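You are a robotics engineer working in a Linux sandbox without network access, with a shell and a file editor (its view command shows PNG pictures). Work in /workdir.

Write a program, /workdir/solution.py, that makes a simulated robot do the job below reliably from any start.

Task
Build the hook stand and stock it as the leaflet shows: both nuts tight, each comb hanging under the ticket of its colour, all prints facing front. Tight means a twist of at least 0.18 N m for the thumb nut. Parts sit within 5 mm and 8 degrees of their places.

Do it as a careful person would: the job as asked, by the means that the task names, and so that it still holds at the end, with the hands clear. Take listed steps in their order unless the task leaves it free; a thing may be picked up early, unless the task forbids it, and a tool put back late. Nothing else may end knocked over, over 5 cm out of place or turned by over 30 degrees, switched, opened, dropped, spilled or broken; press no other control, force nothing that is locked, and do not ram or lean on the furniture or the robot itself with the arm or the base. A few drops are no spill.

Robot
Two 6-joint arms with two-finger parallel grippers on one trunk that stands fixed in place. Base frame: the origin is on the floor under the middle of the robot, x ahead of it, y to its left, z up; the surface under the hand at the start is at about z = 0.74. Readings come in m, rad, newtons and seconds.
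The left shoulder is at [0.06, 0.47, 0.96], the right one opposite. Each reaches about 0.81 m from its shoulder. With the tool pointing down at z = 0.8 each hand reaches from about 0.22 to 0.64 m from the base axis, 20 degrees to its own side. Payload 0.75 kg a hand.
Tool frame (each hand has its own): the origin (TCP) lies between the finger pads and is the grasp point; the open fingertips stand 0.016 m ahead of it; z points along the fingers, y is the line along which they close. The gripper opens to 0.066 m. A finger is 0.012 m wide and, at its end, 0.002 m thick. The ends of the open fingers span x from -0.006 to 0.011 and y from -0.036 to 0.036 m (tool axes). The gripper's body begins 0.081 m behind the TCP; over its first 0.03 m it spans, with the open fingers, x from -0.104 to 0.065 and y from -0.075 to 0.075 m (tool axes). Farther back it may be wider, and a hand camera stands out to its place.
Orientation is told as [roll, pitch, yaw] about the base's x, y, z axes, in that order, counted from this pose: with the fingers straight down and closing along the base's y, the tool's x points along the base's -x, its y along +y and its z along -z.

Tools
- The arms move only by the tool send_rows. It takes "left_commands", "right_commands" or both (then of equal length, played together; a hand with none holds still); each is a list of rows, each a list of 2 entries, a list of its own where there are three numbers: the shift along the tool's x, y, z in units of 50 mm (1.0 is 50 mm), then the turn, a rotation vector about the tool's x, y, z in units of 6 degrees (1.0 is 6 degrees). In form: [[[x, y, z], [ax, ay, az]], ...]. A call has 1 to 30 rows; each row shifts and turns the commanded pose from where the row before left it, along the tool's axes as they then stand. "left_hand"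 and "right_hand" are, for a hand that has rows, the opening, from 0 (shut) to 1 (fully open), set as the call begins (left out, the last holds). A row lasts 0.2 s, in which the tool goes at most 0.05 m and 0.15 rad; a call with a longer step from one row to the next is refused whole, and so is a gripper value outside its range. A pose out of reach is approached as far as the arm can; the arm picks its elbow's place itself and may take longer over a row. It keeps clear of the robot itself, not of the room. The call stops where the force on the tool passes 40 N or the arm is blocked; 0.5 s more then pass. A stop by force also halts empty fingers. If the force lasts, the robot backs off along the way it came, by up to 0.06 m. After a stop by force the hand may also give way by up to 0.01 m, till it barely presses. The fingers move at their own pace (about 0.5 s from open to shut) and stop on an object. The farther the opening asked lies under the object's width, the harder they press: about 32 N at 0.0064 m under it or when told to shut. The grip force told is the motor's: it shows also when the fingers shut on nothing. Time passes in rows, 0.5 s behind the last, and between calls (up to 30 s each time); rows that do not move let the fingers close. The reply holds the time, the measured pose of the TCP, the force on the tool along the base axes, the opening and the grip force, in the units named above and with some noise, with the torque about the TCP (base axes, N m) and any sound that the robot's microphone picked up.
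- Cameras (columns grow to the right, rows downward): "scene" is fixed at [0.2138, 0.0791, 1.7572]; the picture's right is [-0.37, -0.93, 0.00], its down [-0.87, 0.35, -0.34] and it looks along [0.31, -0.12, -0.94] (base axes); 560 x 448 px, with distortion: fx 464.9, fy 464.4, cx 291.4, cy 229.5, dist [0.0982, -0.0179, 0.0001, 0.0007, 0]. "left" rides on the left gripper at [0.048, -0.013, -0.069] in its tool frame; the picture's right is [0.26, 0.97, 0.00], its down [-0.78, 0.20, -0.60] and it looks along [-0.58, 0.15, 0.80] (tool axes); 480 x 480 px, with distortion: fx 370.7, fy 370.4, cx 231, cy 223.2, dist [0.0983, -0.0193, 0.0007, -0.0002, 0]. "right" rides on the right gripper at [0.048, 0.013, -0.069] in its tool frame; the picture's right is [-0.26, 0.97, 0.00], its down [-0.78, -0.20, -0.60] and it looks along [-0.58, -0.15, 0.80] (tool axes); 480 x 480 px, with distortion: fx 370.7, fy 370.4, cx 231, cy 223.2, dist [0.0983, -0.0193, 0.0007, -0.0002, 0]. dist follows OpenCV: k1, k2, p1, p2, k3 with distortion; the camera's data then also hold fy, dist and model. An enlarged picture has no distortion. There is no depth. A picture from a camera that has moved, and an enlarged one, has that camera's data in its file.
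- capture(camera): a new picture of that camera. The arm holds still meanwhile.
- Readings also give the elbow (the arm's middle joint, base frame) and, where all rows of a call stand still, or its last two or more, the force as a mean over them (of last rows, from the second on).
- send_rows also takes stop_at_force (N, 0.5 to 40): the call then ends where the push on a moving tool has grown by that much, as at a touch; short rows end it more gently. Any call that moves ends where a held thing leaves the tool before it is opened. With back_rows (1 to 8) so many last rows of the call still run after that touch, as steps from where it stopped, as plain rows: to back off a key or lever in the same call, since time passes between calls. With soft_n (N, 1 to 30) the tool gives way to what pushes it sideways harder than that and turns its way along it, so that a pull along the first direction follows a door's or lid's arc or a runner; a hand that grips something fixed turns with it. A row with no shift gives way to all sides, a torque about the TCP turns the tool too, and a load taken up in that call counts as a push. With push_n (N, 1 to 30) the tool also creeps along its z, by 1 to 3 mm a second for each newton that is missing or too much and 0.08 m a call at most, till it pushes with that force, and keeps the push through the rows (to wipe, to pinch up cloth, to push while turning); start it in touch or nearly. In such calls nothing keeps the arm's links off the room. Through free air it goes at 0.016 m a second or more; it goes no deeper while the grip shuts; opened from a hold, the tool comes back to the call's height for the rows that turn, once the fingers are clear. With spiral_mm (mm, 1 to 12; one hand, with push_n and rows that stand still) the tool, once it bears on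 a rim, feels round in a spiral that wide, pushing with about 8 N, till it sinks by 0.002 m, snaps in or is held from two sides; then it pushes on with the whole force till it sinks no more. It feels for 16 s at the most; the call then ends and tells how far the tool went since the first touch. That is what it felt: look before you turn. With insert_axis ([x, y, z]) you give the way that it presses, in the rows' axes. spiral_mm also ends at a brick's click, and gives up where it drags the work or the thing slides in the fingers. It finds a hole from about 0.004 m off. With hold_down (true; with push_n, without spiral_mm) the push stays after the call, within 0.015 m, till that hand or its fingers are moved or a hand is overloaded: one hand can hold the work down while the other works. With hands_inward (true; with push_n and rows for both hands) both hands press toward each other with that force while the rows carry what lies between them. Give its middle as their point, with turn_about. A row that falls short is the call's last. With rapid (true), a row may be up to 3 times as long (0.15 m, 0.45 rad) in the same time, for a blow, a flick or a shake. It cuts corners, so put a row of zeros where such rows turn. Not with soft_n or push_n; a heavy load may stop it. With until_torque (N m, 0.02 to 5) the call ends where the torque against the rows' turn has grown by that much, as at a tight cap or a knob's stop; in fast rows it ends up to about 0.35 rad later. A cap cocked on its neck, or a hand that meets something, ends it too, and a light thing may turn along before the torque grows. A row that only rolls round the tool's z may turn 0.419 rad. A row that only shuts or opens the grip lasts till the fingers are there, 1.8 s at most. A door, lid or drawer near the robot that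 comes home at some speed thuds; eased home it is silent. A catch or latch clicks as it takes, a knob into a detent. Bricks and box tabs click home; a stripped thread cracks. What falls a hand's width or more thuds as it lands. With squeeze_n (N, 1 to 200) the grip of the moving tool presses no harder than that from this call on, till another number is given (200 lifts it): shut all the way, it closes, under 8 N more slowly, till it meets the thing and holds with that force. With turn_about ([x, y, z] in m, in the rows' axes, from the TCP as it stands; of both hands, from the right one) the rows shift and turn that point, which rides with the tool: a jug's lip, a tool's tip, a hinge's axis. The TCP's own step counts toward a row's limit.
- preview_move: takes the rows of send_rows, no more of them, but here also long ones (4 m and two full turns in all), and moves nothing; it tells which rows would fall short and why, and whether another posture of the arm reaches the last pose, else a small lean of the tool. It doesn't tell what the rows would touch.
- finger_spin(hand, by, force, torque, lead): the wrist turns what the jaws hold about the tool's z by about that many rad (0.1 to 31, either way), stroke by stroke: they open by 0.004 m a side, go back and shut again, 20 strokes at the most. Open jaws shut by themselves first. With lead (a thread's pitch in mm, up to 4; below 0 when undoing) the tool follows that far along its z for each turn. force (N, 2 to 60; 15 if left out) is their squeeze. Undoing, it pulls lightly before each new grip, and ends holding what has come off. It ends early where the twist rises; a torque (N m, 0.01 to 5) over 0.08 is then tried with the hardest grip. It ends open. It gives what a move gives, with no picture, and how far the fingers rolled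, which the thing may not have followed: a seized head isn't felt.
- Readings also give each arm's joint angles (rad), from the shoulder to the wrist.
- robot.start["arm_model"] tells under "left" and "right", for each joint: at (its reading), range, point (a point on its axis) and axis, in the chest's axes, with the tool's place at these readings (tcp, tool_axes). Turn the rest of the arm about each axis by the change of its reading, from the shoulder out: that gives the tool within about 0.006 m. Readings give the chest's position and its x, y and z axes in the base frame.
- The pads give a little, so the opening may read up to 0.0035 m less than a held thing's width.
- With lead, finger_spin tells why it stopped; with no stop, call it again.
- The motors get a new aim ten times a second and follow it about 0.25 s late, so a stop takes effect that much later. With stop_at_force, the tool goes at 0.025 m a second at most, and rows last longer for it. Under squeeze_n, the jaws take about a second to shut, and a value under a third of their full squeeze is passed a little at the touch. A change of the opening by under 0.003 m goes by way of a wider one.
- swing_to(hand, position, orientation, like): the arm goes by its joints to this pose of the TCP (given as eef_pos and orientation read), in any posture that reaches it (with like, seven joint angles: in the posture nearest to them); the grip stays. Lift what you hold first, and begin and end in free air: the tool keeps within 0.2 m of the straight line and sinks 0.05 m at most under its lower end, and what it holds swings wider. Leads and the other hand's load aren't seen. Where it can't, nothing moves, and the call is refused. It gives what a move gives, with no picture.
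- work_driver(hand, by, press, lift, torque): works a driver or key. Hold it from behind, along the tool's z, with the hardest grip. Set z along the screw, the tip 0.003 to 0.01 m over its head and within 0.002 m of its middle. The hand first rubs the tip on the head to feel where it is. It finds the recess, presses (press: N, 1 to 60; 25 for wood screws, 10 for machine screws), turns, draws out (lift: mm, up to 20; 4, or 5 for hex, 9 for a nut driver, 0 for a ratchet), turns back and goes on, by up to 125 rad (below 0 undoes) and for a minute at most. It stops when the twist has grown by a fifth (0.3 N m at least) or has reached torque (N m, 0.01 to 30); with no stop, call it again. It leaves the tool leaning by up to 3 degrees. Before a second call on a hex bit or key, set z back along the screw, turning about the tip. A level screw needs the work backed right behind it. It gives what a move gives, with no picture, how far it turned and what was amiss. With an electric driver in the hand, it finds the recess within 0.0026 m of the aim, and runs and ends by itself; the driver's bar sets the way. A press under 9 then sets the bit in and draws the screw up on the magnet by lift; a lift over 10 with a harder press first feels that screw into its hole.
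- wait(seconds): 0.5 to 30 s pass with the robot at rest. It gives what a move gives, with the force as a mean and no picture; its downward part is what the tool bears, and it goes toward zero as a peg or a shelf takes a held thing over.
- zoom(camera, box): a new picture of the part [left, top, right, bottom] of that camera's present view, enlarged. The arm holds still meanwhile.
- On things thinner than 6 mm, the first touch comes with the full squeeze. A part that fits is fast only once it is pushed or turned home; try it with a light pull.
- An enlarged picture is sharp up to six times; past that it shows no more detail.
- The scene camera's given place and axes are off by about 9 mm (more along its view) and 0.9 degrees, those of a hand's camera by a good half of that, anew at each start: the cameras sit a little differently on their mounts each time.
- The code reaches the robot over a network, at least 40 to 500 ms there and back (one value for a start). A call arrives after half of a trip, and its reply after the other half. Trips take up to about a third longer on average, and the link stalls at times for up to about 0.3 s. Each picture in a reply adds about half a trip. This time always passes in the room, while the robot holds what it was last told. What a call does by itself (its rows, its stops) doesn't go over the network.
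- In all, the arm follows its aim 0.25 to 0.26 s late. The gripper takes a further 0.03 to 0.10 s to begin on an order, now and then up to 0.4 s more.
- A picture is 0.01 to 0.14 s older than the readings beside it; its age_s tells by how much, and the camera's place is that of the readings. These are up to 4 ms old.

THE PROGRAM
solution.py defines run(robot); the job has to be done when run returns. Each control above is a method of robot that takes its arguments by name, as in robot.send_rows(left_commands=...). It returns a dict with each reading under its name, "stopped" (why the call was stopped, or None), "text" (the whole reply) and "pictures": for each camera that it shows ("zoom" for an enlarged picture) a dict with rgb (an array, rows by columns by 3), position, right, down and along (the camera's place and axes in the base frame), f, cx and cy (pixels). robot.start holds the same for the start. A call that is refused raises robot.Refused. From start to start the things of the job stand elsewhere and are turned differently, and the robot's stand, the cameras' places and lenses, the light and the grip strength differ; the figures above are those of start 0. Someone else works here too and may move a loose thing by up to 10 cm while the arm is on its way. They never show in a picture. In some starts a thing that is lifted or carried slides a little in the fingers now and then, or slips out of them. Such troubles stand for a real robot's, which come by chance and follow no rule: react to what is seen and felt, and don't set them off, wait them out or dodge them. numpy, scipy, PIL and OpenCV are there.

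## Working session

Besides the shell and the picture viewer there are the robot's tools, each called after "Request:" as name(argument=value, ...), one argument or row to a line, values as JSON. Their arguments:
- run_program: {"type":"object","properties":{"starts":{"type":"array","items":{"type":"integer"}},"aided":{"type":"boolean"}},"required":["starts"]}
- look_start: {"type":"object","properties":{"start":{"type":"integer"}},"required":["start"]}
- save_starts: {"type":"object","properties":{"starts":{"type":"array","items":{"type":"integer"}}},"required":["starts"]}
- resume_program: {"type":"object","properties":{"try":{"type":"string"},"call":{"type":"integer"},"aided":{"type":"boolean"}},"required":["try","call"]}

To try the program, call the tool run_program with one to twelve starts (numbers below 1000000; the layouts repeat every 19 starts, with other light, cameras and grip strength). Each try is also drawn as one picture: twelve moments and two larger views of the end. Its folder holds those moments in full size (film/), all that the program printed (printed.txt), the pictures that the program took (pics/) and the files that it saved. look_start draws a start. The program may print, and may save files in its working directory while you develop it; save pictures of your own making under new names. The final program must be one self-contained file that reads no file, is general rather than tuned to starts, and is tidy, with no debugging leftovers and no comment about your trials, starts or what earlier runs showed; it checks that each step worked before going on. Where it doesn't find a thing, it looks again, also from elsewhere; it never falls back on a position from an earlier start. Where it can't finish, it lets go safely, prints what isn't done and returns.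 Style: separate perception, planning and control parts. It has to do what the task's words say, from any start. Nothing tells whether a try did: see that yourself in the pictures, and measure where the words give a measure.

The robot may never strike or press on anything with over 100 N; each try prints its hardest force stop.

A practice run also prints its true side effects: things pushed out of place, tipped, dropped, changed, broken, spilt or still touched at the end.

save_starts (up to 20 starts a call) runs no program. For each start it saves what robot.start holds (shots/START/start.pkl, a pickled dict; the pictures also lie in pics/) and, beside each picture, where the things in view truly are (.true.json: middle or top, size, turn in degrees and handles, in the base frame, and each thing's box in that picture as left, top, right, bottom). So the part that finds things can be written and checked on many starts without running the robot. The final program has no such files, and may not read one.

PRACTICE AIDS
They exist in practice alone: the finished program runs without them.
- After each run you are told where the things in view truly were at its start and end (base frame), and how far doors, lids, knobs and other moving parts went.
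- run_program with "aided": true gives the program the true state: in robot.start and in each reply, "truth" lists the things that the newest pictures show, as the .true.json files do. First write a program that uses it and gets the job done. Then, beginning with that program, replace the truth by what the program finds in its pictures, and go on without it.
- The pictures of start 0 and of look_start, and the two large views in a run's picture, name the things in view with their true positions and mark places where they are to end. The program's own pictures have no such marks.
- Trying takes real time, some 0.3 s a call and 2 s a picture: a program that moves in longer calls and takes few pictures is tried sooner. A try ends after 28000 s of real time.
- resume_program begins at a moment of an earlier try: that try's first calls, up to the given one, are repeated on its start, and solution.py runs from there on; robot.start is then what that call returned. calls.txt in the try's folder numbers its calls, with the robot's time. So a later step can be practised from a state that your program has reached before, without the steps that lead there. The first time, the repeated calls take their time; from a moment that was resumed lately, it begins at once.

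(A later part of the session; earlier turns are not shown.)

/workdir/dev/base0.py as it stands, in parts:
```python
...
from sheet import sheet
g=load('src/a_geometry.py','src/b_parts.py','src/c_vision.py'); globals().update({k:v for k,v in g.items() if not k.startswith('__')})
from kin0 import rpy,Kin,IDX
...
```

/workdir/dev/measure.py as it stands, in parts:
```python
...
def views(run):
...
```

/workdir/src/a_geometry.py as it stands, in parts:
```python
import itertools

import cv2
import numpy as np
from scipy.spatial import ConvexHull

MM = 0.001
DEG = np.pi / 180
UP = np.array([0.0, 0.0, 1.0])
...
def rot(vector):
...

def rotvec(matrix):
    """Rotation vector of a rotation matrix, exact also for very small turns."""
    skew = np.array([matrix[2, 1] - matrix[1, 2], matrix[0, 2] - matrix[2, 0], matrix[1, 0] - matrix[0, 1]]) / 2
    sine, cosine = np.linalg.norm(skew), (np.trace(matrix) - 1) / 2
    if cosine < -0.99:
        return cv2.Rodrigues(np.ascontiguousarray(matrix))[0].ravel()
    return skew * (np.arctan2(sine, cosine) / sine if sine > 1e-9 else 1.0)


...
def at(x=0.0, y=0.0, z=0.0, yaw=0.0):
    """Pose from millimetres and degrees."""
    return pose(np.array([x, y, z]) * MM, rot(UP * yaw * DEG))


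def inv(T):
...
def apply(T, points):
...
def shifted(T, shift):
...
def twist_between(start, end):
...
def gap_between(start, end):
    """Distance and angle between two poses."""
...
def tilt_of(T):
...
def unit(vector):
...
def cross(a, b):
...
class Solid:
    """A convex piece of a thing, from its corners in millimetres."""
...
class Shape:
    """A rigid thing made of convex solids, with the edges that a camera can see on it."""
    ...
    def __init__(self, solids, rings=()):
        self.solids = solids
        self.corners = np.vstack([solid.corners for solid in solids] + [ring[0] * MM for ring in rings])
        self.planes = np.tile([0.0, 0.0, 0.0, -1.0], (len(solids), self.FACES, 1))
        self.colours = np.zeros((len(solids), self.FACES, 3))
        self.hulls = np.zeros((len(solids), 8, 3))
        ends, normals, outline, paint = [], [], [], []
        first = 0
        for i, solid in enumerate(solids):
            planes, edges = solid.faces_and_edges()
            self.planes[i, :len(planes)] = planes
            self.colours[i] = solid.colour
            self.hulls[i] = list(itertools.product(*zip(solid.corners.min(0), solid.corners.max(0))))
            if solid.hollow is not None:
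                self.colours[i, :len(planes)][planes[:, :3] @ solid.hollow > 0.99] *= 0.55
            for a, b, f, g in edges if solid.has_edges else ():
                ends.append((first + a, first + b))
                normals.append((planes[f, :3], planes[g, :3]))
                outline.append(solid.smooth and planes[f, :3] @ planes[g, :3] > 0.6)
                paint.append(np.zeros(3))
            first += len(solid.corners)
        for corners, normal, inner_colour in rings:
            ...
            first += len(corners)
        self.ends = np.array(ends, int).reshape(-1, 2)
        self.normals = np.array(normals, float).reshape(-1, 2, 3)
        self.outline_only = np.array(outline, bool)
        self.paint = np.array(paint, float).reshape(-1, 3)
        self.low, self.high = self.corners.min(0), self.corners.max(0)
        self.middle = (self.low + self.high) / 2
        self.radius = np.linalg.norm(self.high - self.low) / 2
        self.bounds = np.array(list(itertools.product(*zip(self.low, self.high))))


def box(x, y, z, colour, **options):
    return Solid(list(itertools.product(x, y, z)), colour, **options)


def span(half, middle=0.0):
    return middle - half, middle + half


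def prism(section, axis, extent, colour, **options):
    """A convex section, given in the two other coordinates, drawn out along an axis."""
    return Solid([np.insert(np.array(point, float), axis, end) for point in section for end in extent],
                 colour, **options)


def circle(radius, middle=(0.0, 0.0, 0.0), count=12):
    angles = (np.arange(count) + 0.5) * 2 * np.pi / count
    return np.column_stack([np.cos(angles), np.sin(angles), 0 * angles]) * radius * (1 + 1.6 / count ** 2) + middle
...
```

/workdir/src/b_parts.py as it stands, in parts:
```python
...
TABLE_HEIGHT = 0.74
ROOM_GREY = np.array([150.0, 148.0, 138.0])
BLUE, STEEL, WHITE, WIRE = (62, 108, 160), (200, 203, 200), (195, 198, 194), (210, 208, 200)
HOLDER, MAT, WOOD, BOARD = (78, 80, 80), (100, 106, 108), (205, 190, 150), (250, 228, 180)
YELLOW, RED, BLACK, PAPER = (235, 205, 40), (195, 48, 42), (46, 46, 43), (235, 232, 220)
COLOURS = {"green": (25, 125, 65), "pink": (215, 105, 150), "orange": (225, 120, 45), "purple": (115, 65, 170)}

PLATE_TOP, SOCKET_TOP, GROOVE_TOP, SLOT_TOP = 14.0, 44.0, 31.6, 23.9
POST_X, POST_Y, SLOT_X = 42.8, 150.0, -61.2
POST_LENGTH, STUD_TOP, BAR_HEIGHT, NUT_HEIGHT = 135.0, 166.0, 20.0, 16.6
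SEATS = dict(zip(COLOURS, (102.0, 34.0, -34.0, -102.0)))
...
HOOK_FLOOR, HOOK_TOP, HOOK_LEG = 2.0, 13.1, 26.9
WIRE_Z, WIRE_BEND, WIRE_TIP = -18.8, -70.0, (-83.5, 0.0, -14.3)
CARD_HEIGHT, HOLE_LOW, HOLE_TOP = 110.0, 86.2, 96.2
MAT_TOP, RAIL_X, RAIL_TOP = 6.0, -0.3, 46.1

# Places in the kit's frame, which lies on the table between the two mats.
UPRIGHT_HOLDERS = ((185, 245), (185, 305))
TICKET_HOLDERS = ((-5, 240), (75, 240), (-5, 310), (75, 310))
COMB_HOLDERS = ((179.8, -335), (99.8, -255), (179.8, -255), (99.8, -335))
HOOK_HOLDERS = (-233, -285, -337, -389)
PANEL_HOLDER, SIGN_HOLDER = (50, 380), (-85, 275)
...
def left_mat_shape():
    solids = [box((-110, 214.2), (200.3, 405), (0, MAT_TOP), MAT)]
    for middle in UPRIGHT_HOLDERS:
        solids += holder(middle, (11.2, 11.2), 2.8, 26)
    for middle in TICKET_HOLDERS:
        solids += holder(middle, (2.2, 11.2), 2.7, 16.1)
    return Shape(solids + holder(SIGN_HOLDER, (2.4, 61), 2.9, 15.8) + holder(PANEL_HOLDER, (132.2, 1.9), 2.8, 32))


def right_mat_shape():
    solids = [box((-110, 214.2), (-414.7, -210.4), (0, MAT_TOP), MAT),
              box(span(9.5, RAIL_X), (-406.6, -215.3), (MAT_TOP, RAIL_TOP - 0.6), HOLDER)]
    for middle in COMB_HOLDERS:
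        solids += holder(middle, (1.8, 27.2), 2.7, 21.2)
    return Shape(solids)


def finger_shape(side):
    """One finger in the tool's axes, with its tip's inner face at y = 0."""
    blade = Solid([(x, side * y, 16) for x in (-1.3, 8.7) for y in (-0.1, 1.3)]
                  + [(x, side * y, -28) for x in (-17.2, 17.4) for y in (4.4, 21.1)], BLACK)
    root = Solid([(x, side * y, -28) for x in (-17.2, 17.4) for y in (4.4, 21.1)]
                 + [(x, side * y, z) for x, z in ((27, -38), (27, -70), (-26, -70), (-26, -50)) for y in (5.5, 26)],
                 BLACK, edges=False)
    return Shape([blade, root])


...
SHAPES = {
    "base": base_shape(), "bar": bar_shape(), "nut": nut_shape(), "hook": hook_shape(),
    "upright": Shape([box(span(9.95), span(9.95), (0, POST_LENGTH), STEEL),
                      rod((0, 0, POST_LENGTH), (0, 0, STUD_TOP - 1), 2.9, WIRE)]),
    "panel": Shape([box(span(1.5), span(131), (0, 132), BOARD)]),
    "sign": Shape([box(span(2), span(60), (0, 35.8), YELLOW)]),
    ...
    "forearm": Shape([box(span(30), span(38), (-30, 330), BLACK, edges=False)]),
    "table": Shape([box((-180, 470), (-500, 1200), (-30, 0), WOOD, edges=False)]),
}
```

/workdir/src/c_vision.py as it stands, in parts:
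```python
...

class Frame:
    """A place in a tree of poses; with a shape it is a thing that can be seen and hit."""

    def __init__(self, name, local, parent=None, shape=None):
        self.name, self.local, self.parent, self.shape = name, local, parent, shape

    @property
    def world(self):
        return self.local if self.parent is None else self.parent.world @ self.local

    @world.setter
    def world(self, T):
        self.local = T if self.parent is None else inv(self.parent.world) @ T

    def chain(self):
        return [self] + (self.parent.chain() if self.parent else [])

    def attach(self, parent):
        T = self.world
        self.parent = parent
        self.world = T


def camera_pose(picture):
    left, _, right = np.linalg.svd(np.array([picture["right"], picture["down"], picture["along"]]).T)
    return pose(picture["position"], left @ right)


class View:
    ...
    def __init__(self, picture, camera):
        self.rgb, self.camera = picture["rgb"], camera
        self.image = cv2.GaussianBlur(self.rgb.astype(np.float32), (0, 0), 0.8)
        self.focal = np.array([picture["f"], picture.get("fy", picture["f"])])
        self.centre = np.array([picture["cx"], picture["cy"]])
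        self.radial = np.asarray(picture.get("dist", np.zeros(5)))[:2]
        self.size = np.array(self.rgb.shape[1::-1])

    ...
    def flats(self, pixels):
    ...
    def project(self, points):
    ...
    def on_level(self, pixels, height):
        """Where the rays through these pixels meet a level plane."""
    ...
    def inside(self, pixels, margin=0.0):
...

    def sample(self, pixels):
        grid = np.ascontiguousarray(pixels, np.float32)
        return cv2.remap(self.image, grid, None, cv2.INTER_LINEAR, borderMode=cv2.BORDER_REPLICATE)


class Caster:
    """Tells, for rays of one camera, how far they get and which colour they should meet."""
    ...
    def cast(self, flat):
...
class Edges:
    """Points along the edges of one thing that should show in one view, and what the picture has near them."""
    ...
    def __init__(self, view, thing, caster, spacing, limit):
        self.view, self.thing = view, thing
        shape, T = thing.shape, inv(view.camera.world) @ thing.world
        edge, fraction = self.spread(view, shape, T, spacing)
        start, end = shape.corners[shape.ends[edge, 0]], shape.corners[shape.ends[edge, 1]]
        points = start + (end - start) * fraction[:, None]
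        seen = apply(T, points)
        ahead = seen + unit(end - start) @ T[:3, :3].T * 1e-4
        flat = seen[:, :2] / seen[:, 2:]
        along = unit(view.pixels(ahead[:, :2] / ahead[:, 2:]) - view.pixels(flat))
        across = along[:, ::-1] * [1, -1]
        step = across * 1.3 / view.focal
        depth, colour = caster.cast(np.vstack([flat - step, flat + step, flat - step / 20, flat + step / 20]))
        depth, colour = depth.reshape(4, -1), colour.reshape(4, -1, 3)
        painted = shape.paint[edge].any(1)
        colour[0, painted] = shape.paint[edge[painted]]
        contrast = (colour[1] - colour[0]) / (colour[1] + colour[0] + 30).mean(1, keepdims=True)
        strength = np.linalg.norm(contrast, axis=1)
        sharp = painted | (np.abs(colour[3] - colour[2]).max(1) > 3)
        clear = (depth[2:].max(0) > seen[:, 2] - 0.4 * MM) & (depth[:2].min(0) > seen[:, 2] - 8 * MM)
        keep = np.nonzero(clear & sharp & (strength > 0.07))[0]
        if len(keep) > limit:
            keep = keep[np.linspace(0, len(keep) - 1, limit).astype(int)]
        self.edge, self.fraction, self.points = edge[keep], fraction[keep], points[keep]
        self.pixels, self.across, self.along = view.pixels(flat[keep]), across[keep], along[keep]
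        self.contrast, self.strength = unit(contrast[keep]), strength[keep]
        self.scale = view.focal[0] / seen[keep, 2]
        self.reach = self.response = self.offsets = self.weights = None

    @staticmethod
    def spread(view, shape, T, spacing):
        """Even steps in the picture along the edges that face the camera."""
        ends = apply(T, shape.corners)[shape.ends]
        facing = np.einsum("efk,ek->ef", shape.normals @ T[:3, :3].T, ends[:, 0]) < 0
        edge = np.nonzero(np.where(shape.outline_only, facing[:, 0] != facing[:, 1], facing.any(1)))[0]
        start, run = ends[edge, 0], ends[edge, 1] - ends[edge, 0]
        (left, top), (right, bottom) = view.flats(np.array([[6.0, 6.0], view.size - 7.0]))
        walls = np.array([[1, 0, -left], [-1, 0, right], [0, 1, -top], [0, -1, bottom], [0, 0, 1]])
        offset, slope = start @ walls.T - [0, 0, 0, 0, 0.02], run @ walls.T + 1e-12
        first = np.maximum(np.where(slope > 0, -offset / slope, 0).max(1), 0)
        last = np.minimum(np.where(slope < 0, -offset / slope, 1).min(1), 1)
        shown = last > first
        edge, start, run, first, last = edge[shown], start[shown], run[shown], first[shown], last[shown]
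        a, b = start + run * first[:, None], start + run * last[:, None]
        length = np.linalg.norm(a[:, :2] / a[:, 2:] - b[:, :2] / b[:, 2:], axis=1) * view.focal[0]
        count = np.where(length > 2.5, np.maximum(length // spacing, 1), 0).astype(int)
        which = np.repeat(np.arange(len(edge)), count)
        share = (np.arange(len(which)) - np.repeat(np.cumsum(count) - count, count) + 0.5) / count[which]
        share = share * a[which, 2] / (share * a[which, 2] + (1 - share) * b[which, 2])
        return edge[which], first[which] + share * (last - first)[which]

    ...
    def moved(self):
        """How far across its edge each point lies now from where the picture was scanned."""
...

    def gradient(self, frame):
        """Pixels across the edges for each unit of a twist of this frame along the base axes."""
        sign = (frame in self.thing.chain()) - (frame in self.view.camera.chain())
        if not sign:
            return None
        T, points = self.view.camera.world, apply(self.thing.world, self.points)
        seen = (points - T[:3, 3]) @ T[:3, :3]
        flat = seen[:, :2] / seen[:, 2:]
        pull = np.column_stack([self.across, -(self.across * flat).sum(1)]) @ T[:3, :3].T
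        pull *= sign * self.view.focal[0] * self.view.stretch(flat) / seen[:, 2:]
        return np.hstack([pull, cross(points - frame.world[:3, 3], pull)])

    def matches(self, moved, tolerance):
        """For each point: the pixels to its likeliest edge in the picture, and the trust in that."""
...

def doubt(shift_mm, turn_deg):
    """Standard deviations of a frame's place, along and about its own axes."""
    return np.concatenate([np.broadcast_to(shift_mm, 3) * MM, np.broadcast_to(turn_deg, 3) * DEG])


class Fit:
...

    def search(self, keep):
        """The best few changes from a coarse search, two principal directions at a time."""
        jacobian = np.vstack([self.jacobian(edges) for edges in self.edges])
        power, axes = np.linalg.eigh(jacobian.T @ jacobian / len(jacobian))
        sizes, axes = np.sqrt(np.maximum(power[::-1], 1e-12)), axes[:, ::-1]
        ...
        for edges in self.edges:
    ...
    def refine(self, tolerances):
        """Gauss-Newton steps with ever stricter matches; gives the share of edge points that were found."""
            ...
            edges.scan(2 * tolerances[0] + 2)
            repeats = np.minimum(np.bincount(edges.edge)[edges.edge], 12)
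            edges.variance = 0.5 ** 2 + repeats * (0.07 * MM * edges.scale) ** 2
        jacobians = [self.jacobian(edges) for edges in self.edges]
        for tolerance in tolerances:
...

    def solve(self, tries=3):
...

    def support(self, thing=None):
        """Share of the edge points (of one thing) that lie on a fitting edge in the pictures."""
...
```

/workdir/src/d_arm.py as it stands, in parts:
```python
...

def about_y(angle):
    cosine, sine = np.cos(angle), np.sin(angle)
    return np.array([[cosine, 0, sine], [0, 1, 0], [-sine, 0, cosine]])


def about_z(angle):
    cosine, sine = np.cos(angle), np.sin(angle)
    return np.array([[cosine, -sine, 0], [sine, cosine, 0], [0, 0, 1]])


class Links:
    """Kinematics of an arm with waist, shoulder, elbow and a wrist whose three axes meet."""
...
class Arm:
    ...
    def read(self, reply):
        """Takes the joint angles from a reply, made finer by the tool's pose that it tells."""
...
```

View /workdir/pics/a.png

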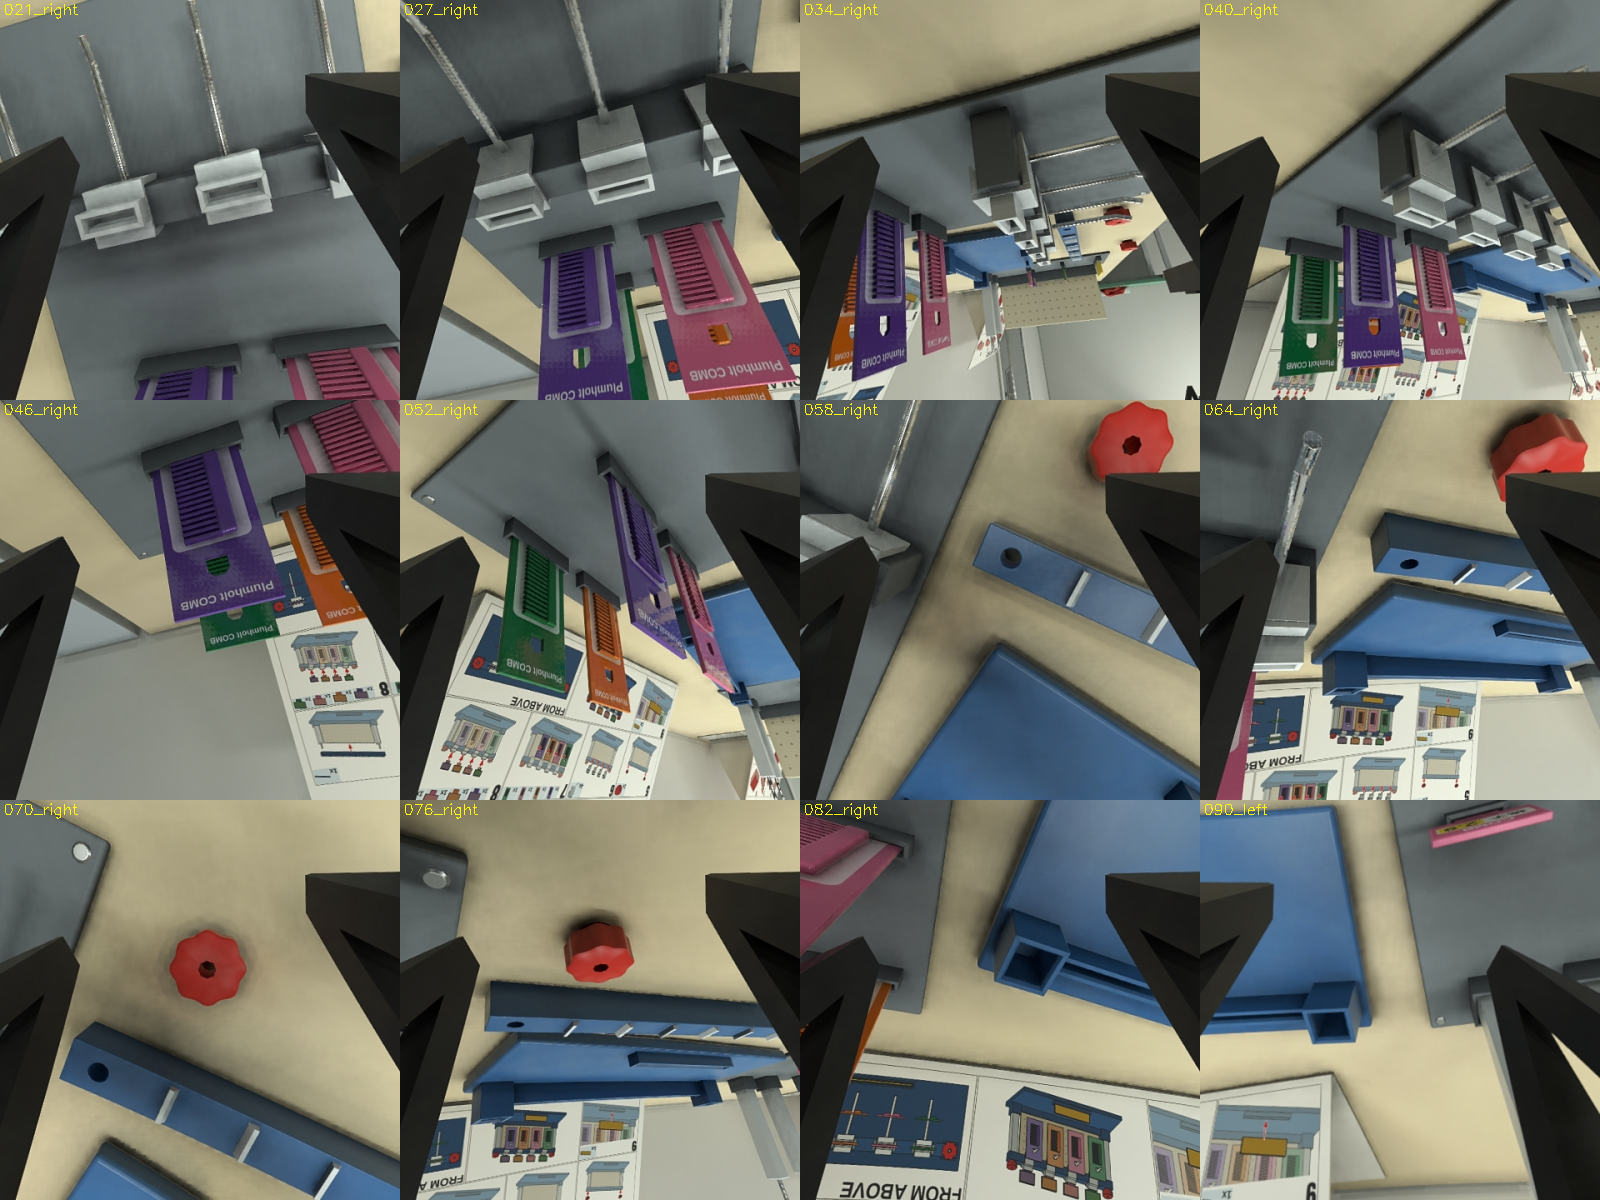

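```bash
cd /workdir && cp -r src src_old && python3 - <<'E'
import re
p='src/a_geometry.py'; s=open(p).read()
s=s.replace('''import itertools

import cv2
import numpy as np
from scipy.spatial import ConvexHull
''','''"""Builds the hook stand and stocks it, with two arms and three cameras.

The kit's shapes are known; where they are is measured by fitting their edges to pictures. One hand carries a
part while the other hand's camera watches it go in. The parts of this file: geometry, the kit, perception,
planning, control, and the job.
"""
import copy
import heapq
import itertools
from collections import namedtuple

import cv2
import numpy as np
from scipy.spatial import ConvexHull
''')
s=s.replace('''def rotvec(matrix):''','''def about_y(angle):
    cosine, sine = np.cos(angle), np.sin(angle)
    return np.array([[cosine, 0, sine], [0, 1, 0], [-sine, 0, cosine]])


def about_z(angle):
    cosine, sine = np.cos(angle), np.sin(angle)
    return np.array([[cosine, -sine, 0], [sine, cosine, 0], [0, 0, 1]])


def rotvec(matrix):''')
s=s.replace('''pose(np.array([x, y, z]) * MM, rot(UP * yaw * DEG))''','''pose(np.array([x, y, z]) * MM, about_z(yaw * DEG))''')
s=s.replace('''        self.hulls = np.zeros((len(solids), 8, 3))
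''','''        self.hulls = np.zeros((len(solids), 8, 3))
        self.hull_normals = np.tile(np.eye(3), (len(solids), 3, 1))
''')
s=s.replace('''            self.hulls[i] = list(itertools.product(*zip(solid.corners.min(0), solid.corners.max(0))))
''','''            if len(solid.corners) == 8 and len(planes) == 6:
                self.hulls[i], self.hull_normals[i, 3:] = solid.corners, planes[:, :3]
            else:
                self.hulls[i] = list(itertools.product(*zip(solid.corners.min(0), solid.corners.max(0))))
''')
s=s.replace('''        self.bounds = np.array(list(itertools.product(*zip(self.low, self.high))))
''','''        self.bounds = np.array(list(itertools.product(*zip(self.low, self.high))))
        self.colour = solids[0].colour
        volumes = np.array([ConvexHull(solid.corners).volume for solid in solids])
        self.balance = volumes @ [solid.corners.mean(0) for solid in solids] / volumes.sum()

    def resting_poses(self):
        """The ways in which it can lie on a level surface, with its balance point over the origin."""
        hull, poses = ConvexHull(self.corners), []
        for plane in hull.equations:
            if any(T[2, :3] @ plane[:3] < -0.99 for T in poses):
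                continue
            axis = np.cross(plane[:3], -UP + [1e-9, 0, 0])
            rotation = rot(unit(axis) * np.arccos(np.clip(-plane[2], -1, 1)))
            corners = (self.corners - self.balance) @ rotation.T
            feet = cv2.convexHull(np.float32(corners[corners[:, 2] < corners[:, 2].min() + 0.2 * MM, :2] / MM))
            if cv2.pointPolygonTest(feet, (0, 0), True) > -0.09 * corners[:, 2].min() / MM:
                poses.append(pose(-rotation @ self.balance - UP * corners[:, 2].min(), rotation))
        return poses
''')
s+='''

class Frame:
    """A place in a tree of poses; with a shape it is a thing that can be seen and hit."""

    def __init__(self, name, local, parent=None, shape=None):
        self.name, self.local, self.parent, self.shape = name, local, parent, shape

    @property
    def world(self):
        return self.local if self.parent is None else self.parent.world @ self.local

    @world.setter
    def world(self, T):
        self.local = T if self.parent is None else inv(self.parent.world) @ T

    def chain(self):
        return [self] + (self.parent.chain() if self.parent else [])

    def attach(self, parent):
        T = self.world
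        self.parent = parent
        self.world = T
'''
open(p,'w').write(s)

p='src/c_vision.py'; s=open(p).read()
a=s.index('class Frame:'); b=s.index('def camera_pose')
s=s[:a]+s[b:]
s=s.replace('''        self.rgb, self.camera = picture["rgb"], camera
        self.image = cv2.GaussianBlur(self.rgb.astype(np.float32), (0, 0), 0.8)''','''        self.camera = camera
        self.image = cv2.GaussianBlur(picture["rgb"].astype(np.float32), (0, 0), 0.8)''').replace("self.rgb.shape","self.image.shape")
s=s.replace('''    def sample(self, pixels):
        grid''','''    def shows(self, points, margin=0.0):
        return (apply(inv(self.camera.world), points)[..., 2] > 0.02) & self.inside(self.project(points), margin)

    def sample(self, pixels):
        grid''')
s=s.replace('''    def gradient(self, frame):
        """Pixels across the edges for each unit of a twist of this frame along the base axes."""''','''    def gradient(self, frame, pivot):
        """Pixels across the edges for each unit of a twist of this frame, in the axes of its pivot."""''')
s=s.replace('''        return np.hstack([pull, cross(points - frame.world[:3, 3], pull)])''','''        axes = frame.world @ pivot
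        return np.hstack([pull @ axes[:3, :3], cross(points - axes[:3, 3], pull) @ axes[:3, :3]])''')
a=s.index('def doubt(')
s=s[:a]+'''Doubt = namedtuple("Doubt", "sizes pivot")


def doubt(shift_mm, turn_deg, pivot=np.eye(4)):
    """Standard deviations of a frame's place, along and about the axes of a pivot that is fixed in it."""
    return Doubt(np.concatenate([np.broadcast_to(shift_mm, 3) * MM, np.broadcast_to(turn_deg, 3) * DEG]), pivot)


class Fit:
    """Moves the free frames, each within its doubt, till the edges of the things lie on those in the views.

    Edges whose place in a view hangs on one of the pending frames are left out.
    """

    def __init__(self, views, subjects, scenery, free, pending=(), limit=250):
        self.views, self.subjects, self.scenery, self.limit = views, subjects, scenery, limit
        self.frames, self.pending = list(free), set(pending)
        self.doubts = np.concatenate([unsure.sizes for unsure in free.values()])
        self.pivots = [unsure.pivot for unsure in free.values()]
        self.priors = self.state()
        self.edges, self.normal = [], np.eye(len(self.doubts))

    def state(self):
        return [frame.local.copy() for frame in self.frames]

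    def restore(self, state):
        for frame, local in zip(self.frames, state):
            frame.local = local.copy()

    def sample(self):
        self.edges = []
        for view in self.views:
            things = [thing for thing in self.subjects if self.matters(view, thing)]
            if things:
                caster = Caster(view.camera.world, [thing for thing in self.scenery if self.in_sight(view, thing)])
                self.edges += [Edges(view, thing, caster, 6, self.limit) for thing in things]
        self.edges = [edges for edges in self.edges if len(edges) >= 3]
        return bool(self.edges)

    def matters(self, view, thing):
        between = set(thing.chain()) ^ set(view.camera.chain())
        return not between & self.pending and not between.isdisjoint(self.frames) and self.in_sight(view, thing)

    @staticmethod
    def in_sight(view, thing):
        corners = apply(inv(view.camera.world) @ thing.world, thing.shape.bounds)
        low, high = view.field
        flat, depth = corners[:, :2], corners[:, 2:]
        return (depth > 0).any() and (flat > low * depth).any(0).all() and (flat < high * depth).any(0).all()

    def jacobian(self, edges):
        """Pixels across the edges for each standard deviation of each free frame."""
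        result = np.zeros((len(edges), len(self.doubts)))
        for i, (frame, pivot) in enumerate(zip(self.frames, self.pivots)):
            gradient = edges.gradient(frame, pivot)
            if gradient is not None:
                result[:, 6 * i:6 * i + 6] = gradient
        return result * self.doubts

    def step(self, change):
        for frame, pivot, twist in zip(self.frames, self.pivots, (change * self.doubts).reshape(-1, 6)):
            frame.local = frame.local @ pivot @ pose(twist[:3], rot(twist[3:])) @ inv(pivot)

    def drift(self):
        moves = [inv(prior @ pivot) @ frame.local @ pivot
                 for prior, frame, pivot in zip(self.priors, self.frames, self.pivots)]
        return np.concatenate([twist_between(np.eye(4), move) for move in moves]) / self.doubts

'''+s[s.index('    def search(self, keep):'):]
s=s.replace('''        self.size = np.array(self.image.shape[1::-1])
''','''        self.size = np.array(self.image.shape[1::-1])
        self.field = self.flats(np.array([[6.0, 6.0], self.size - 7.0]))
''').replace("(left, top), (right, bottom) = view.flats(np.array([[6.0, 6.0], view.size - 7.0]))","(left, top), (right, bottom) = view.field")
s=s.replace('''            repeats = np.minimum(np.bincount(edges.edge)[edges.edge], 12)
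            edges.variance = 0.5 ** 2 + repeats * (0.07 * MM * edges.scale) ** 2
''','')
s=s.replace('''        self.scale = view.focal[0] / seen[keep, 2]
''','''        self.scale = view.focal[0] / seen[keep, 2]
        repeats = np.minimum(np.bincount(self.edge, minlength=1)[self.edge], 12)
        self.variance = 0.5 ** 2 + repeats * (0.07 * MM * self.scale) ** 2
''')
a=s.index('    def support(self, thing=None):')
s=s[:a]+'''    def chosen(self, thing, view):
        return [edges for edges in self.edges if thing in (None, edges.thing) and view in (None, edges.view)]

    def support(self, thing=None, view=None):
        """Share of the edge points (of one thing, in one view) that lie on a fitting edge in the pictures."""
        trust = [edges.matches(edges.moved(), np.hypot(2.5, 0.5 * MM * edges.scale))[1]
                 for edges in self.chosen(thing, view)]
        return float(np.minimum(np.concatenate(trust) * 1.4, 1).mean()) if trust else 0.0

    def count(self, thing=None, view=None):
        return sum(map(len, self.chosen(thing, view)))

    def foresee(self):
        """What these views would tell if their edges showed as they should."""
        self.sample()
        information = np.zeros_like(self.normal)
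        for edges in self.edges:
            jacobian = self.jacobian(edges)
            information += (jacobian.T * np.minimum(edges.strength, 0.6) / (edges.variance + 1)) @ jacobian
        return information

    def spread(self, thing, other, point):
        """Standard deviations of the place of a point of one thing against another (base axes)."""
        effect = np.zeros((6, len(self.doubts)))
        for i, (frame, pivot) in enumerate(zip(self.frames, self.pivots)):
            T = frame.world @ pivot
            block = np.kron(np.eye(2), T[:3, :3])
            block[:3, 3:] = cross(T[:3, :3].T, apply(thing.world, point) - T[:3, 3]).T
            effect[:, 6 * i:6 * i + 6] = block * ((frame in thing.chain()) - (frame in other.chain()))
        effect *= self.doubts
        return np.sqrt(np.diag(effect @ np.linalg.solve(self.normal, effect.T)))


def fit_in_turn(views, subjects, scenery, free):
    """Finds the free frames one after the other, in their order, and then fits them all together."""
    together, order = Fit(views, subjects, scenery, free), list(free)
    for i, frame in enumerate(order):
        Fit(views, subjects, scenery, {frame: free[frame]}, order[i + 1:]).solve()
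    together.refine((3, 2, 1.5, 1.2, 1.0))
    return together


# ======================================================================================
# Perception: finding a thing by its colour and outline
# ======================================================================================

def tones(rgb):
    """Colours as two hue ratios and a brightness, so that shade counts for little."""
    logs = np.log(np.asarray(rgb, np.float32) + 12)
    return np.stack([logs[..., 0] - logs[..., 1], logs[..., 2] - logs[..., 1], 0.35 * logs.mean(-1)], -1)


def colour_gain(view, scenery):
    """What the picture's channels must be multiplied by to show the known things in their own colours."""
    grid = np.stack(np.meshgrid(*(np.linspace(3, size - 4, 30) for size in view.size)), -1)
    _, expected = Caster(view.camera.world, scenery).cast(view.flats(grid.reshape(-1, 2)))
    known = (expected.mean(1) > 70) & (expected != ROOM_GREY).any(1)
    seen = view.sample(grid).reshape(-1, 3)[known] + 1
    return np.median(expected[known] / seen, 0) if known.sum() > 20 else np.ones(3)


def likeness(rgb, colour):
    """From -1 to 1: whether each pixel is nearer to this colour than to all others of the room."""
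    seen = tones(rgb)

    def distance(paint, shades):
        return np.min([np.linalg.norm(seen - tones(np.multiply(paint, shade)), axis=-1) for shade in shades], 0)

    own = tones(colour)
    grey = np.abs(own[:2]).max() < 0.1
    others = [paint for paint in PALETTE if np.linalg.norm(tones(paint) - own) > 0.1]
    rival = np.min([distance(paint, (1.0, 0.65)) for paint in others], 0)
    return np.clip((rival - distance(colour, (1.0, 0.85) if grey else (1.0, 0.6))) / 0.06, -1, 1)


def silhouette(view, placed, corner=(0, 0), size=None, scale=1.0):
    """A mask of where these (shape, pose) pairs lie in a window of the view."""
    mask = np.zeros(tuple(view.size if size is None else size)[::-1], np.uint8)
    to_camera = inv(view.camera.world)
    for shape, T in placed:
        hulls = apply(to_camera @ T, shape.hulls)
        for hull in hulls[(hulls[..., 2] > 0.02).all(1)]:
            outline = (view.pixels(hull[:, :2] / hull[:, 2:]) * scale - corner).clip(-4000, 4000)
            cv2.fillConvexPoly(mask, cv2.convexHull(np.int32(outline * 16)), 1, shift=4)
    return mask


def sightings(view, evidence, shape, lies, ground, count=4):
    """The likeliest poses of a shape that lies in one of these ways on the ground, each with its score."""
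    _, _, boxes, middles = cv2.connectedComponentsWithStats(np.uint8(cv2.blur(evidence, (3, 3)) > 0.3))
    found = []
    for blob in 1 + np.argsort(-boxes[1:, 4])[:4]:
        spot = view.on_level(middles[blob], TABLE_HEIGHT + 10 * MM)
        pixels = shape.radius * view.focal[0] / apply(inv(view.camera.world), spot)[2]
        scale = min(1.0, 45 / pixels)
        half = int(pixels * scale * 1.5) + 6
        small = cv2.resize(evidence, None, fx=scale, fy=scale, interpolation=cv2.INTER_AREA)
        middle = np.round(middles[blob] * scale).astype(int)
        window = np.pad(small, 2 * half + 2)[middle[1] + 2:, middle[0] + 2:][:4 * half, :4 * half]
        for lie, yaw in itertools.product(lies, range(0, 360, 6 if shape.radius > 0.1 else 12)):
            T = pose((*spot[:2], ground(spot)), about_z(yaw * DEG)) @ lie
            mask = silhouette(view, [(shape, T)], middle - half, (2 * half, 2 * half), scale)
            scores = cv2.matchTemplate(window + 0.15, np.float32(mask), cv2.TM_CCORR)
            _, score, _, best = cv2.minMaxLoc(scores)
            there = view.on_level(middles[blob] + (np.array(best) - half) / scale, spot[2])
            share = score / max(mask.sum(), 1)
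            found.append((score * share / scale ** 2 * np.sign(score), share, shifted(T, there - spot)))
    chosen = []
    for _, share, T in sorted(found, key=lambda entry: -entry[0]):
        gaps = [gap_between(T, other) for other in chosen]
        if share > 0.25 and len(chosen) < count and all(shift > 0.02 or turn > 0.3 for shift, turn in gaps):
            chosen.append(T)
    return chosen
'''
open(p,'w').write(s)

p='src/b_parts.py'; s=open(p).read()
s=s.replace('''"purple": (115, 65, 170)}
''','''"purple": (115, 65, 170)}
PALETTE = (BLUE, WHITE, HOLDER, MAT, WOOD, YELLOW, RED, BLACK, *COLOURS.values())
''')
s=s.replace('''    "table": Shape([box((-180, 470), (-500, 1200), (-30, 0), WOOD, edges=False)]),
''','''    "table": Shape([box((TABLE_FRONT, 470), (TABLE_END, 1200), (-30, 0), WOOD, edges=False)]),
    "keep out": Shape([prism([(250, 0), (480, 0), (480, 290), (415, 290)], 1, (-360, 340), PAPER),
                       box((470, 520), span(900), (0, 900), PAPER), box((-200, 470), (535, 900), (0, 110), PAPER),
                       box((-200, 470), (-900, -560), (0, 110), PAPER)]),
    "platform": Shape([box((-300, 180), span(600), (600, 835), BLACK)]),
''')
s=s.replace('''MAT_TOP, RAIL_X''','''COMB_X = -47.3
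MAT_TOP, RAIL_X''')
s=s.replace('''UPRIGHT_HOLDERS =''','''TABLE_FRONT, TABLE_END, MAT_X, MATS_Y = -165, -500, (-110, 214.2), ((200.3, 405), (-414.7, -210.4))
UPRIGHT_HOLDERS =''',1)
s=s.replace("box((-110, 214.2), (200.3, 405), (0, MAT_TOP), MAT)","box(MAT_X, MATS_Y[0], (0, MAT_TOP), MAT)").replace("box((-110, 214.2), (-414.7, -210.4), (0, MAT_TOP), MAT)","box(MAT_X, MATS_Y[1], (0, MAT_TOP), MAT)")
s=s.replace('''    root = Solid([(x, side * y, -28) for x in (-17.2, 17.4) for y in (4.4, 21.1)]
                 + [(x, side * y, z) for x, z in ((27, -38), (27, -70), (-26, -70), (-26, -50)) for y in (5.5, 26)],
                 BLACK, edges=False)
    return Shape([blade, root])''','''    neck = Solid([(x, side * y, -28) for x in (-17.2, 17.4) for y in (4.4, 21.1)]
                 + [(x, side * y, -40) for x in (-22.5, 27) for y in (5.5, 26)], BLACK, edges=False)
    return Shape([blade, neck, box((-26, 27), (side * 5.5, side * 26), (-70, -40), BLACK, edges=False)])''')
s+='''
X, Y = np.eye(3)[:2]
PINCH = np.array([3.2, 0.0, 11.0]) * MM

# Where the fingertips can pinch a part: the point, the line along which they close, the width there, and a cost.
Site = namedtuple("Site", "point axis width cost")
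# What the job needs to know of a kind of part: its sites, the points that go in first, how many turns about z
# leave it as it is, and how much it minds being held off its balance.
Kind = namedtuple("Kind", "sites tips turns weight")
KINDS = {
    "base": Kind([Site((POST_X, y, 22), X, 11.7, 0.0) for y in range(-120, 121, 30)]
                 + [Site((SLOT_X, y, 21), X, 12.6, 0.2) for y in (-45, 0, 45)]
                 + [Site((POST_X, y, 32), axis, 28.5, 0.0) for y in (POST_Y, -POST_Y) for axis in (X, Y)],
                 [(0, 170, 0), (0, -170, 0)], 1, 0.0),
    "upright": Kind([Site((0, 0, z), axis, 20, cost) for z, cost in ((122, 0.0), (100, 0.1)) for axis in (X, Y)],
                    [(0, 0, 0)], 4, 1.0),
    "panel": Kind([Site((0, y, 118), X, 3, 0.0) for y in (-50, -25, 0, 25, 50)], [(0, 131, 0), (0, -131, 0)], 1, 1.0),
    "bar": Kind([Site((0, y, 12), X, 19.8, 0.0) for y in (-34, 0, 34)], [(0, POST_Y, 0), (0, -POST_Y, 0)], 2, 1.5),
    "nut": Kind([Site((0, 0, 11.5), about_z(22.5 * DEG) @ X, 26.8, 0.0)], [(0, 0, 0)], 8, 0.0),
    "hook": Kind([Site((0, 0, -3), X, 26.8, 0.0), Site((0, 0, 9.5), Y, 27.6, 0.1), Site((0, 0, 10), X, 10.6, 0.4),
                  Site((0, 8, -4), X, 26.8, 0.2), Site((0, -8, -4), X, 26.8, 0.2)], [(0, 14, -12), (0, -14, -12)], 1, 0.1),
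    "comb": Kind([Site((0, y, 101), X, 2.3, 0.0) for y in (-15, 15)] + [Site((0, 0, 101), Y, 52, 0.6)],
                 [(0, 0, 91)], 1, 0.1),
    "ticket": Kind([Site((0, 0, 31), X, 2.8, 0.0), Site((0, 0, 32), Y, 46, 0.5)], [(0, 10, 0), (0, -10, 0)], 1, 0.0),
    "sign": Kind([Site((0, y, 29), X, 4, 0.0) for y in (-20, 0, 20)], [(0, 60, 0), (0, -60, 0)], 1, 0.2),
}


class Part(Frame):
    """A loose part of the kit. Its place is None while it is held or lost."""

    def __init__(self, name):
        super().__init__(name, np.eye(4), None, SHAPES[name])
        self.colour, _, self.kind = name.rpartition(" ")
        self.tips = np.array(KINDS[self.kind].tips) * MM
        self.turns = [at(yaw=360 * k / KINDS[self.kind].turns) for k in range(KINDS[self.kind].turns)]
        self.place = None


class Place:
    """Where a part can sit. Its way leads from the seat into free air, in the parent's axes.

    The part is caught as long as it is less than depth along that way.
    """

    def __init__(self, parent, seat, depth=0.0, way=None, colour=""):
        self.parent, self.seat, self.depth, self.colour = parent, seat, depth * MM, colour
        self.way = np.array([(0, 0, 0), *(way or [(0, 0, depth + 20)])]) * MM
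        self.marks = np.append(0, np.cumsum(np.linalg.norm(np.diff(self.way, axis=0), axis=1)))
        self.length = self.marks[-1]

    def offset(self, distance):
        """The shift from the seat at this distance along the way, in the base's axes."""
        shift = np.array([np.interp(distance, self.marks, axis) for axis in self.way.T])
        return self.parent.world[:3, :3] @ (shift + min(distance, 0) * unit(self.way[1]))

    def pose(self, distance=0.0):
        return shifted(self.parent.world @ self.seat, self.offset(distance))

    def turned(self, seat):
        """The same place for a part that sits in it like this."""
        place = copy.copy(self)
        place.seat = seat
        return place

    def progress(self, part):
        """How far along the way the part's tips are."""
        tip, distances = part.tips.mean(0), np.arange(-0.01, self.length, 0.25 * MM)
        shift = self.parent.world[:3, :3].T @ (apply(part.world, tip) - apply(self.pose(), tip))
        way = np.column_stack([np.interp(distances, self.marks, axis) for axis in self.way.T])
        way += np.minimum(distances, 0)[:, None] * unit(self.way[1])
        return distances[np.linalg.norm(way - shift, axis=1).argmin()]

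    def misfit(self, part):
        """Distance and angle between a part and the seat, in the best of its equal turns."""
        seats = [self.pose() @ turn for turn in part.turns]
        turn, seat = min(((gap_between(seat, part.world)[1], seat) for seat in seats), key=lambda entry: entry[0])
        points = np.vstack([part.tips, part.shape.middle])
        return np.linalg.norm(apply(seat, points) - apply(part.world, points), axis=1).max(), turn


class World:
    """The table with the kit on it, as far as it is known."""
    NAMES = ["base", "upright", "upright", "panel", "bar", "nut", "nut", "hook", "hook", "hook", "hook",
             *(f"{colour} {kind}" for kind in ("comb", "ticket") for colour in COLOURS), "sign"]

    def __init__(self):
        self.table = Frame("table", pose(UP * TABLE_HEIGHT), None, SHAPES["table"])
        self.mats = [Frame(name, np.eye(4), self.table, SHAPES[name]) for name in ("left mat", "right mat")]
        self.bounds = [Frame("keep out", np.eye(4), self.table, SHAPES["keep out"]),
                       Frame("platform", np.eye(4), None, SHAPES["platform"])]
        self.parts = [Part(name) for name in self.NAMES]
        self.base = self.parts[0]

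    def of_kind(self, kind):
        return [part for part in self.parts if part.kind == kind]

    def things(self):
        """All that has a known place and can be seen."""
        return [self.table] + self.mats + [part for part in self.parts if part.parent]

    def ground(self, point):
        """The height of the table, mat or base plate under a point."""
        x, y, _ = apply(inv(self.table.world), point) / MM
        height = MAT_TOP * any(MAT_X[0] < x < MAT_X[1] and low < y < high for low, high in MATS_Y)
        if self.base.parent and (np.abs(apply(inv(self.base.world), point)) < self.base.shape.high)[:2].all():
            height = PLATE_TOP
        return TABLE_HEIGHT + height * MM

    def put(self, part, place, T=None):
        part.parent, part.place = place.parent, place
        part.world = place.pose() if T is None else T

    def lay(self, part, T):
        """Notes that a part lies loose."""
        self.put(part, Place(self.table, inv(self.table.world) @ T))

    def holders(self, kind):
        """The places in which parts of this kind come."""
        seats, depth = {
            "upright": ([at(*spot, MAT_TOP) for spot in UPRIGHT_HOLDERS], 20),
            "panel": ([at(*PANEL_HOLDER, MAT_TOP, 90)], 26),
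            "hook": ([at(RAIL_X, y, RAIL_TOP) for y in HOOK_HOLDERS], 27),
            "comb": ([at(*spot, MAT_TOP) @ pose(rotation=about_y(-1.5 * DEG)) for spot in COMB_HOLDERS], 15.2),
            "ticket": ([at(*spot, MAT_TOP) for spot in TICKET_HOLDERS], 10.1),
            "sign": ([at(*SIGN_HOLDER, MAT_TOP)], 9.8),
        }.get(kind, ([], 0))
        return [Place(self.table, seat, depth) for seat in seats]

    def targets(self, kind):
        """The places of this kind on the stand, from left to right; None where what carries them is missing."""
        base = self.base
        if kind in ("upright", "panel", "bar", "sign"):
            return {
                "upright": [Place(base, at(POST_X, y, PLATE_TOP), SOCKET_TOP - PLATE_TOP) for y in (POST_Y, -POST_Y)],
                "panel": [Place(base, at(POST_X, 0, PLATE_TOP), GROOVE_TOP - PLATE_TOP, [(0, 0, 38), (-36, 0, 42)])],
                "bar": [Place(base, at(POST_X, 0, PLATE_TOP + POST_LENGTH), STUD_TOP - POST_LENGTH)],
                "sign": [Place(base, at(SLOT_X, 0, PLATE_TOP), SLOT_TOP - PLATE_TOP)],
            }[kind]
        carrier = {"nut": "upright", "hook": "bar", "comb": "hook", "ticket": "hook"}[kind]
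        carriers = [place and self.sitting(place, carrier) for place in self.targets(carrier)]
        if kind == "nut":
            seat, depth = at(0, 0, POST_LENGTH + BAR_HEIGHT), STUD_TOP - POST_LENGTH - BAR_HEIGHT
            return [upright and Place(upright, seat, depth) for upright in carriers]
        if kind == "hook":
            way = [(0, 0, 16), (-2, 0, 24), (-2, 0, 45)]
            return [carriers[0] and Place(carriers[0], at(0, y, BAR_HEIGHT), 12, way) for y in SEATS.values()]
        if kind == "ticket":
            return [hook and Place(hook, at(0, 0, HOOK_FLOOR), HOOK_TOP - HOOK_FLOOR, colour=colour)
                    for hook, colour in zip(carriers, COLOURS)]
        seat, tip, rise = at(COMB_X, 0, WIRE_Z + 1.9 - HOLE_TOP), WIRE_TIP[0] - COMB_X, WIRE_TIP[2] - WIRE_Z
        way = [(0, 0, 3), (WIRE_BEND - COMB_X, 0, 3), (tip, 0, 3 + rise), (tip - 22, 0, 3 + rise)]
        return [hook and Place(hook, seat, 5 - tip, way, colour) for hook, colour in zip(carriers, COLOURS)]

    def sitting(self, place, kind):
        """The part of this kind that was put into a place, if any."""
        for part in self.of_kind(kind):
            if part.place and part.parent is place.parent and place.misfit(part)[0] < 20 * MM:
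                return part
        return None
'''
open(p,'w').write(s)
E
python3 - <<'E'
import sys; sys.path.insert(0,'/workdir/dev')
from base0 import *
for k in ('hook','nut','bar','upright','green comb','green ticket','sign','panel','base'):
    print(k,SHAPES[k].balance*1e3,[(round(tilt_of(T)/DEG),T[2,:3].round(2).tolist()) for T in SHAPES[k].resting_poses()])
E
```

```text
hook [-6.93 -0.   -4.41] [(30, [-0.5, 0.0, 0.87]), (90, [0.0, 1.0, 0.0]), (90, [-1.0, 0.0, 0.0]), (126, [-0.81, 0.0, -0.59]), (90, [0.0, -1.0, 0.0]), (162, [0.31, 0.0, -0.95])]
nut [-0.    0.    9.67] [(90, [-0.92, 0.38, 0.0]), (90, [-0.92, -0.38, 0.0]), (90, [0.38, 0.92, 0.0]), (90, [-0.38, 0.92, 0.0]), (90, [0.92, 0.38, 0.0]), (90, [0.92, -0.38, 0.0]), (180, [-0.0, -0.0, -1.0]), (90, [-0.38, -0.92, 0.0]), (90, [0.38, -0.92, 0.0]), (0, [0.0, 0.0, 1.0])]
bar [-0.   -0.   10.09] [(0, [0.0, 0.0, 1.0]), (90, [-1.0, 0.0, 0.0]), (90, [1.0, 0.0, 0.0]), (180, [-0.0, 0.0, -1.0])]
upright [ 0.    0.   68.68] [(0, [0.0, 0.0, 1.0]), (90, [-1.0, 0.0, 0.0]), (90, [0.0, 1.0, 0.0]), (90, [1.0, 0.0, 0.0]), (90, [0.0, -1.0, 0.0])]
green comb [-1.14  0.   50.9 ] [(90, [1.0, 0.0, 0.0]), (90, [-1.0, 0.0, 0.0])]
green ticket [ 0.    0.   23.68] [(90, [1.0, 0.0, 0.0]), (90, [-1.0, 0.0, 0.0])]
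sign [ 0.   0.  17.9] [(0, [0.0, 0.0, 1.0]), (90, [-1.0, 0.0, 0.0]), (90, [1.0, 0.0, 0.0]), (180, [-0.0, 0.0, -1.0])]
panel [-0.  0. 66.] [(90, [-1.0, 0.0, 0.0]), (90, [1.0, 0.0, 0.0])]
base [ 2.94 -0.   10.  ] [(116, [-0.9, 0.0, -0.44]), (0, [0.0, 0.0, 1.0]), (168, [0.2, 0.0, -0.98])]
```

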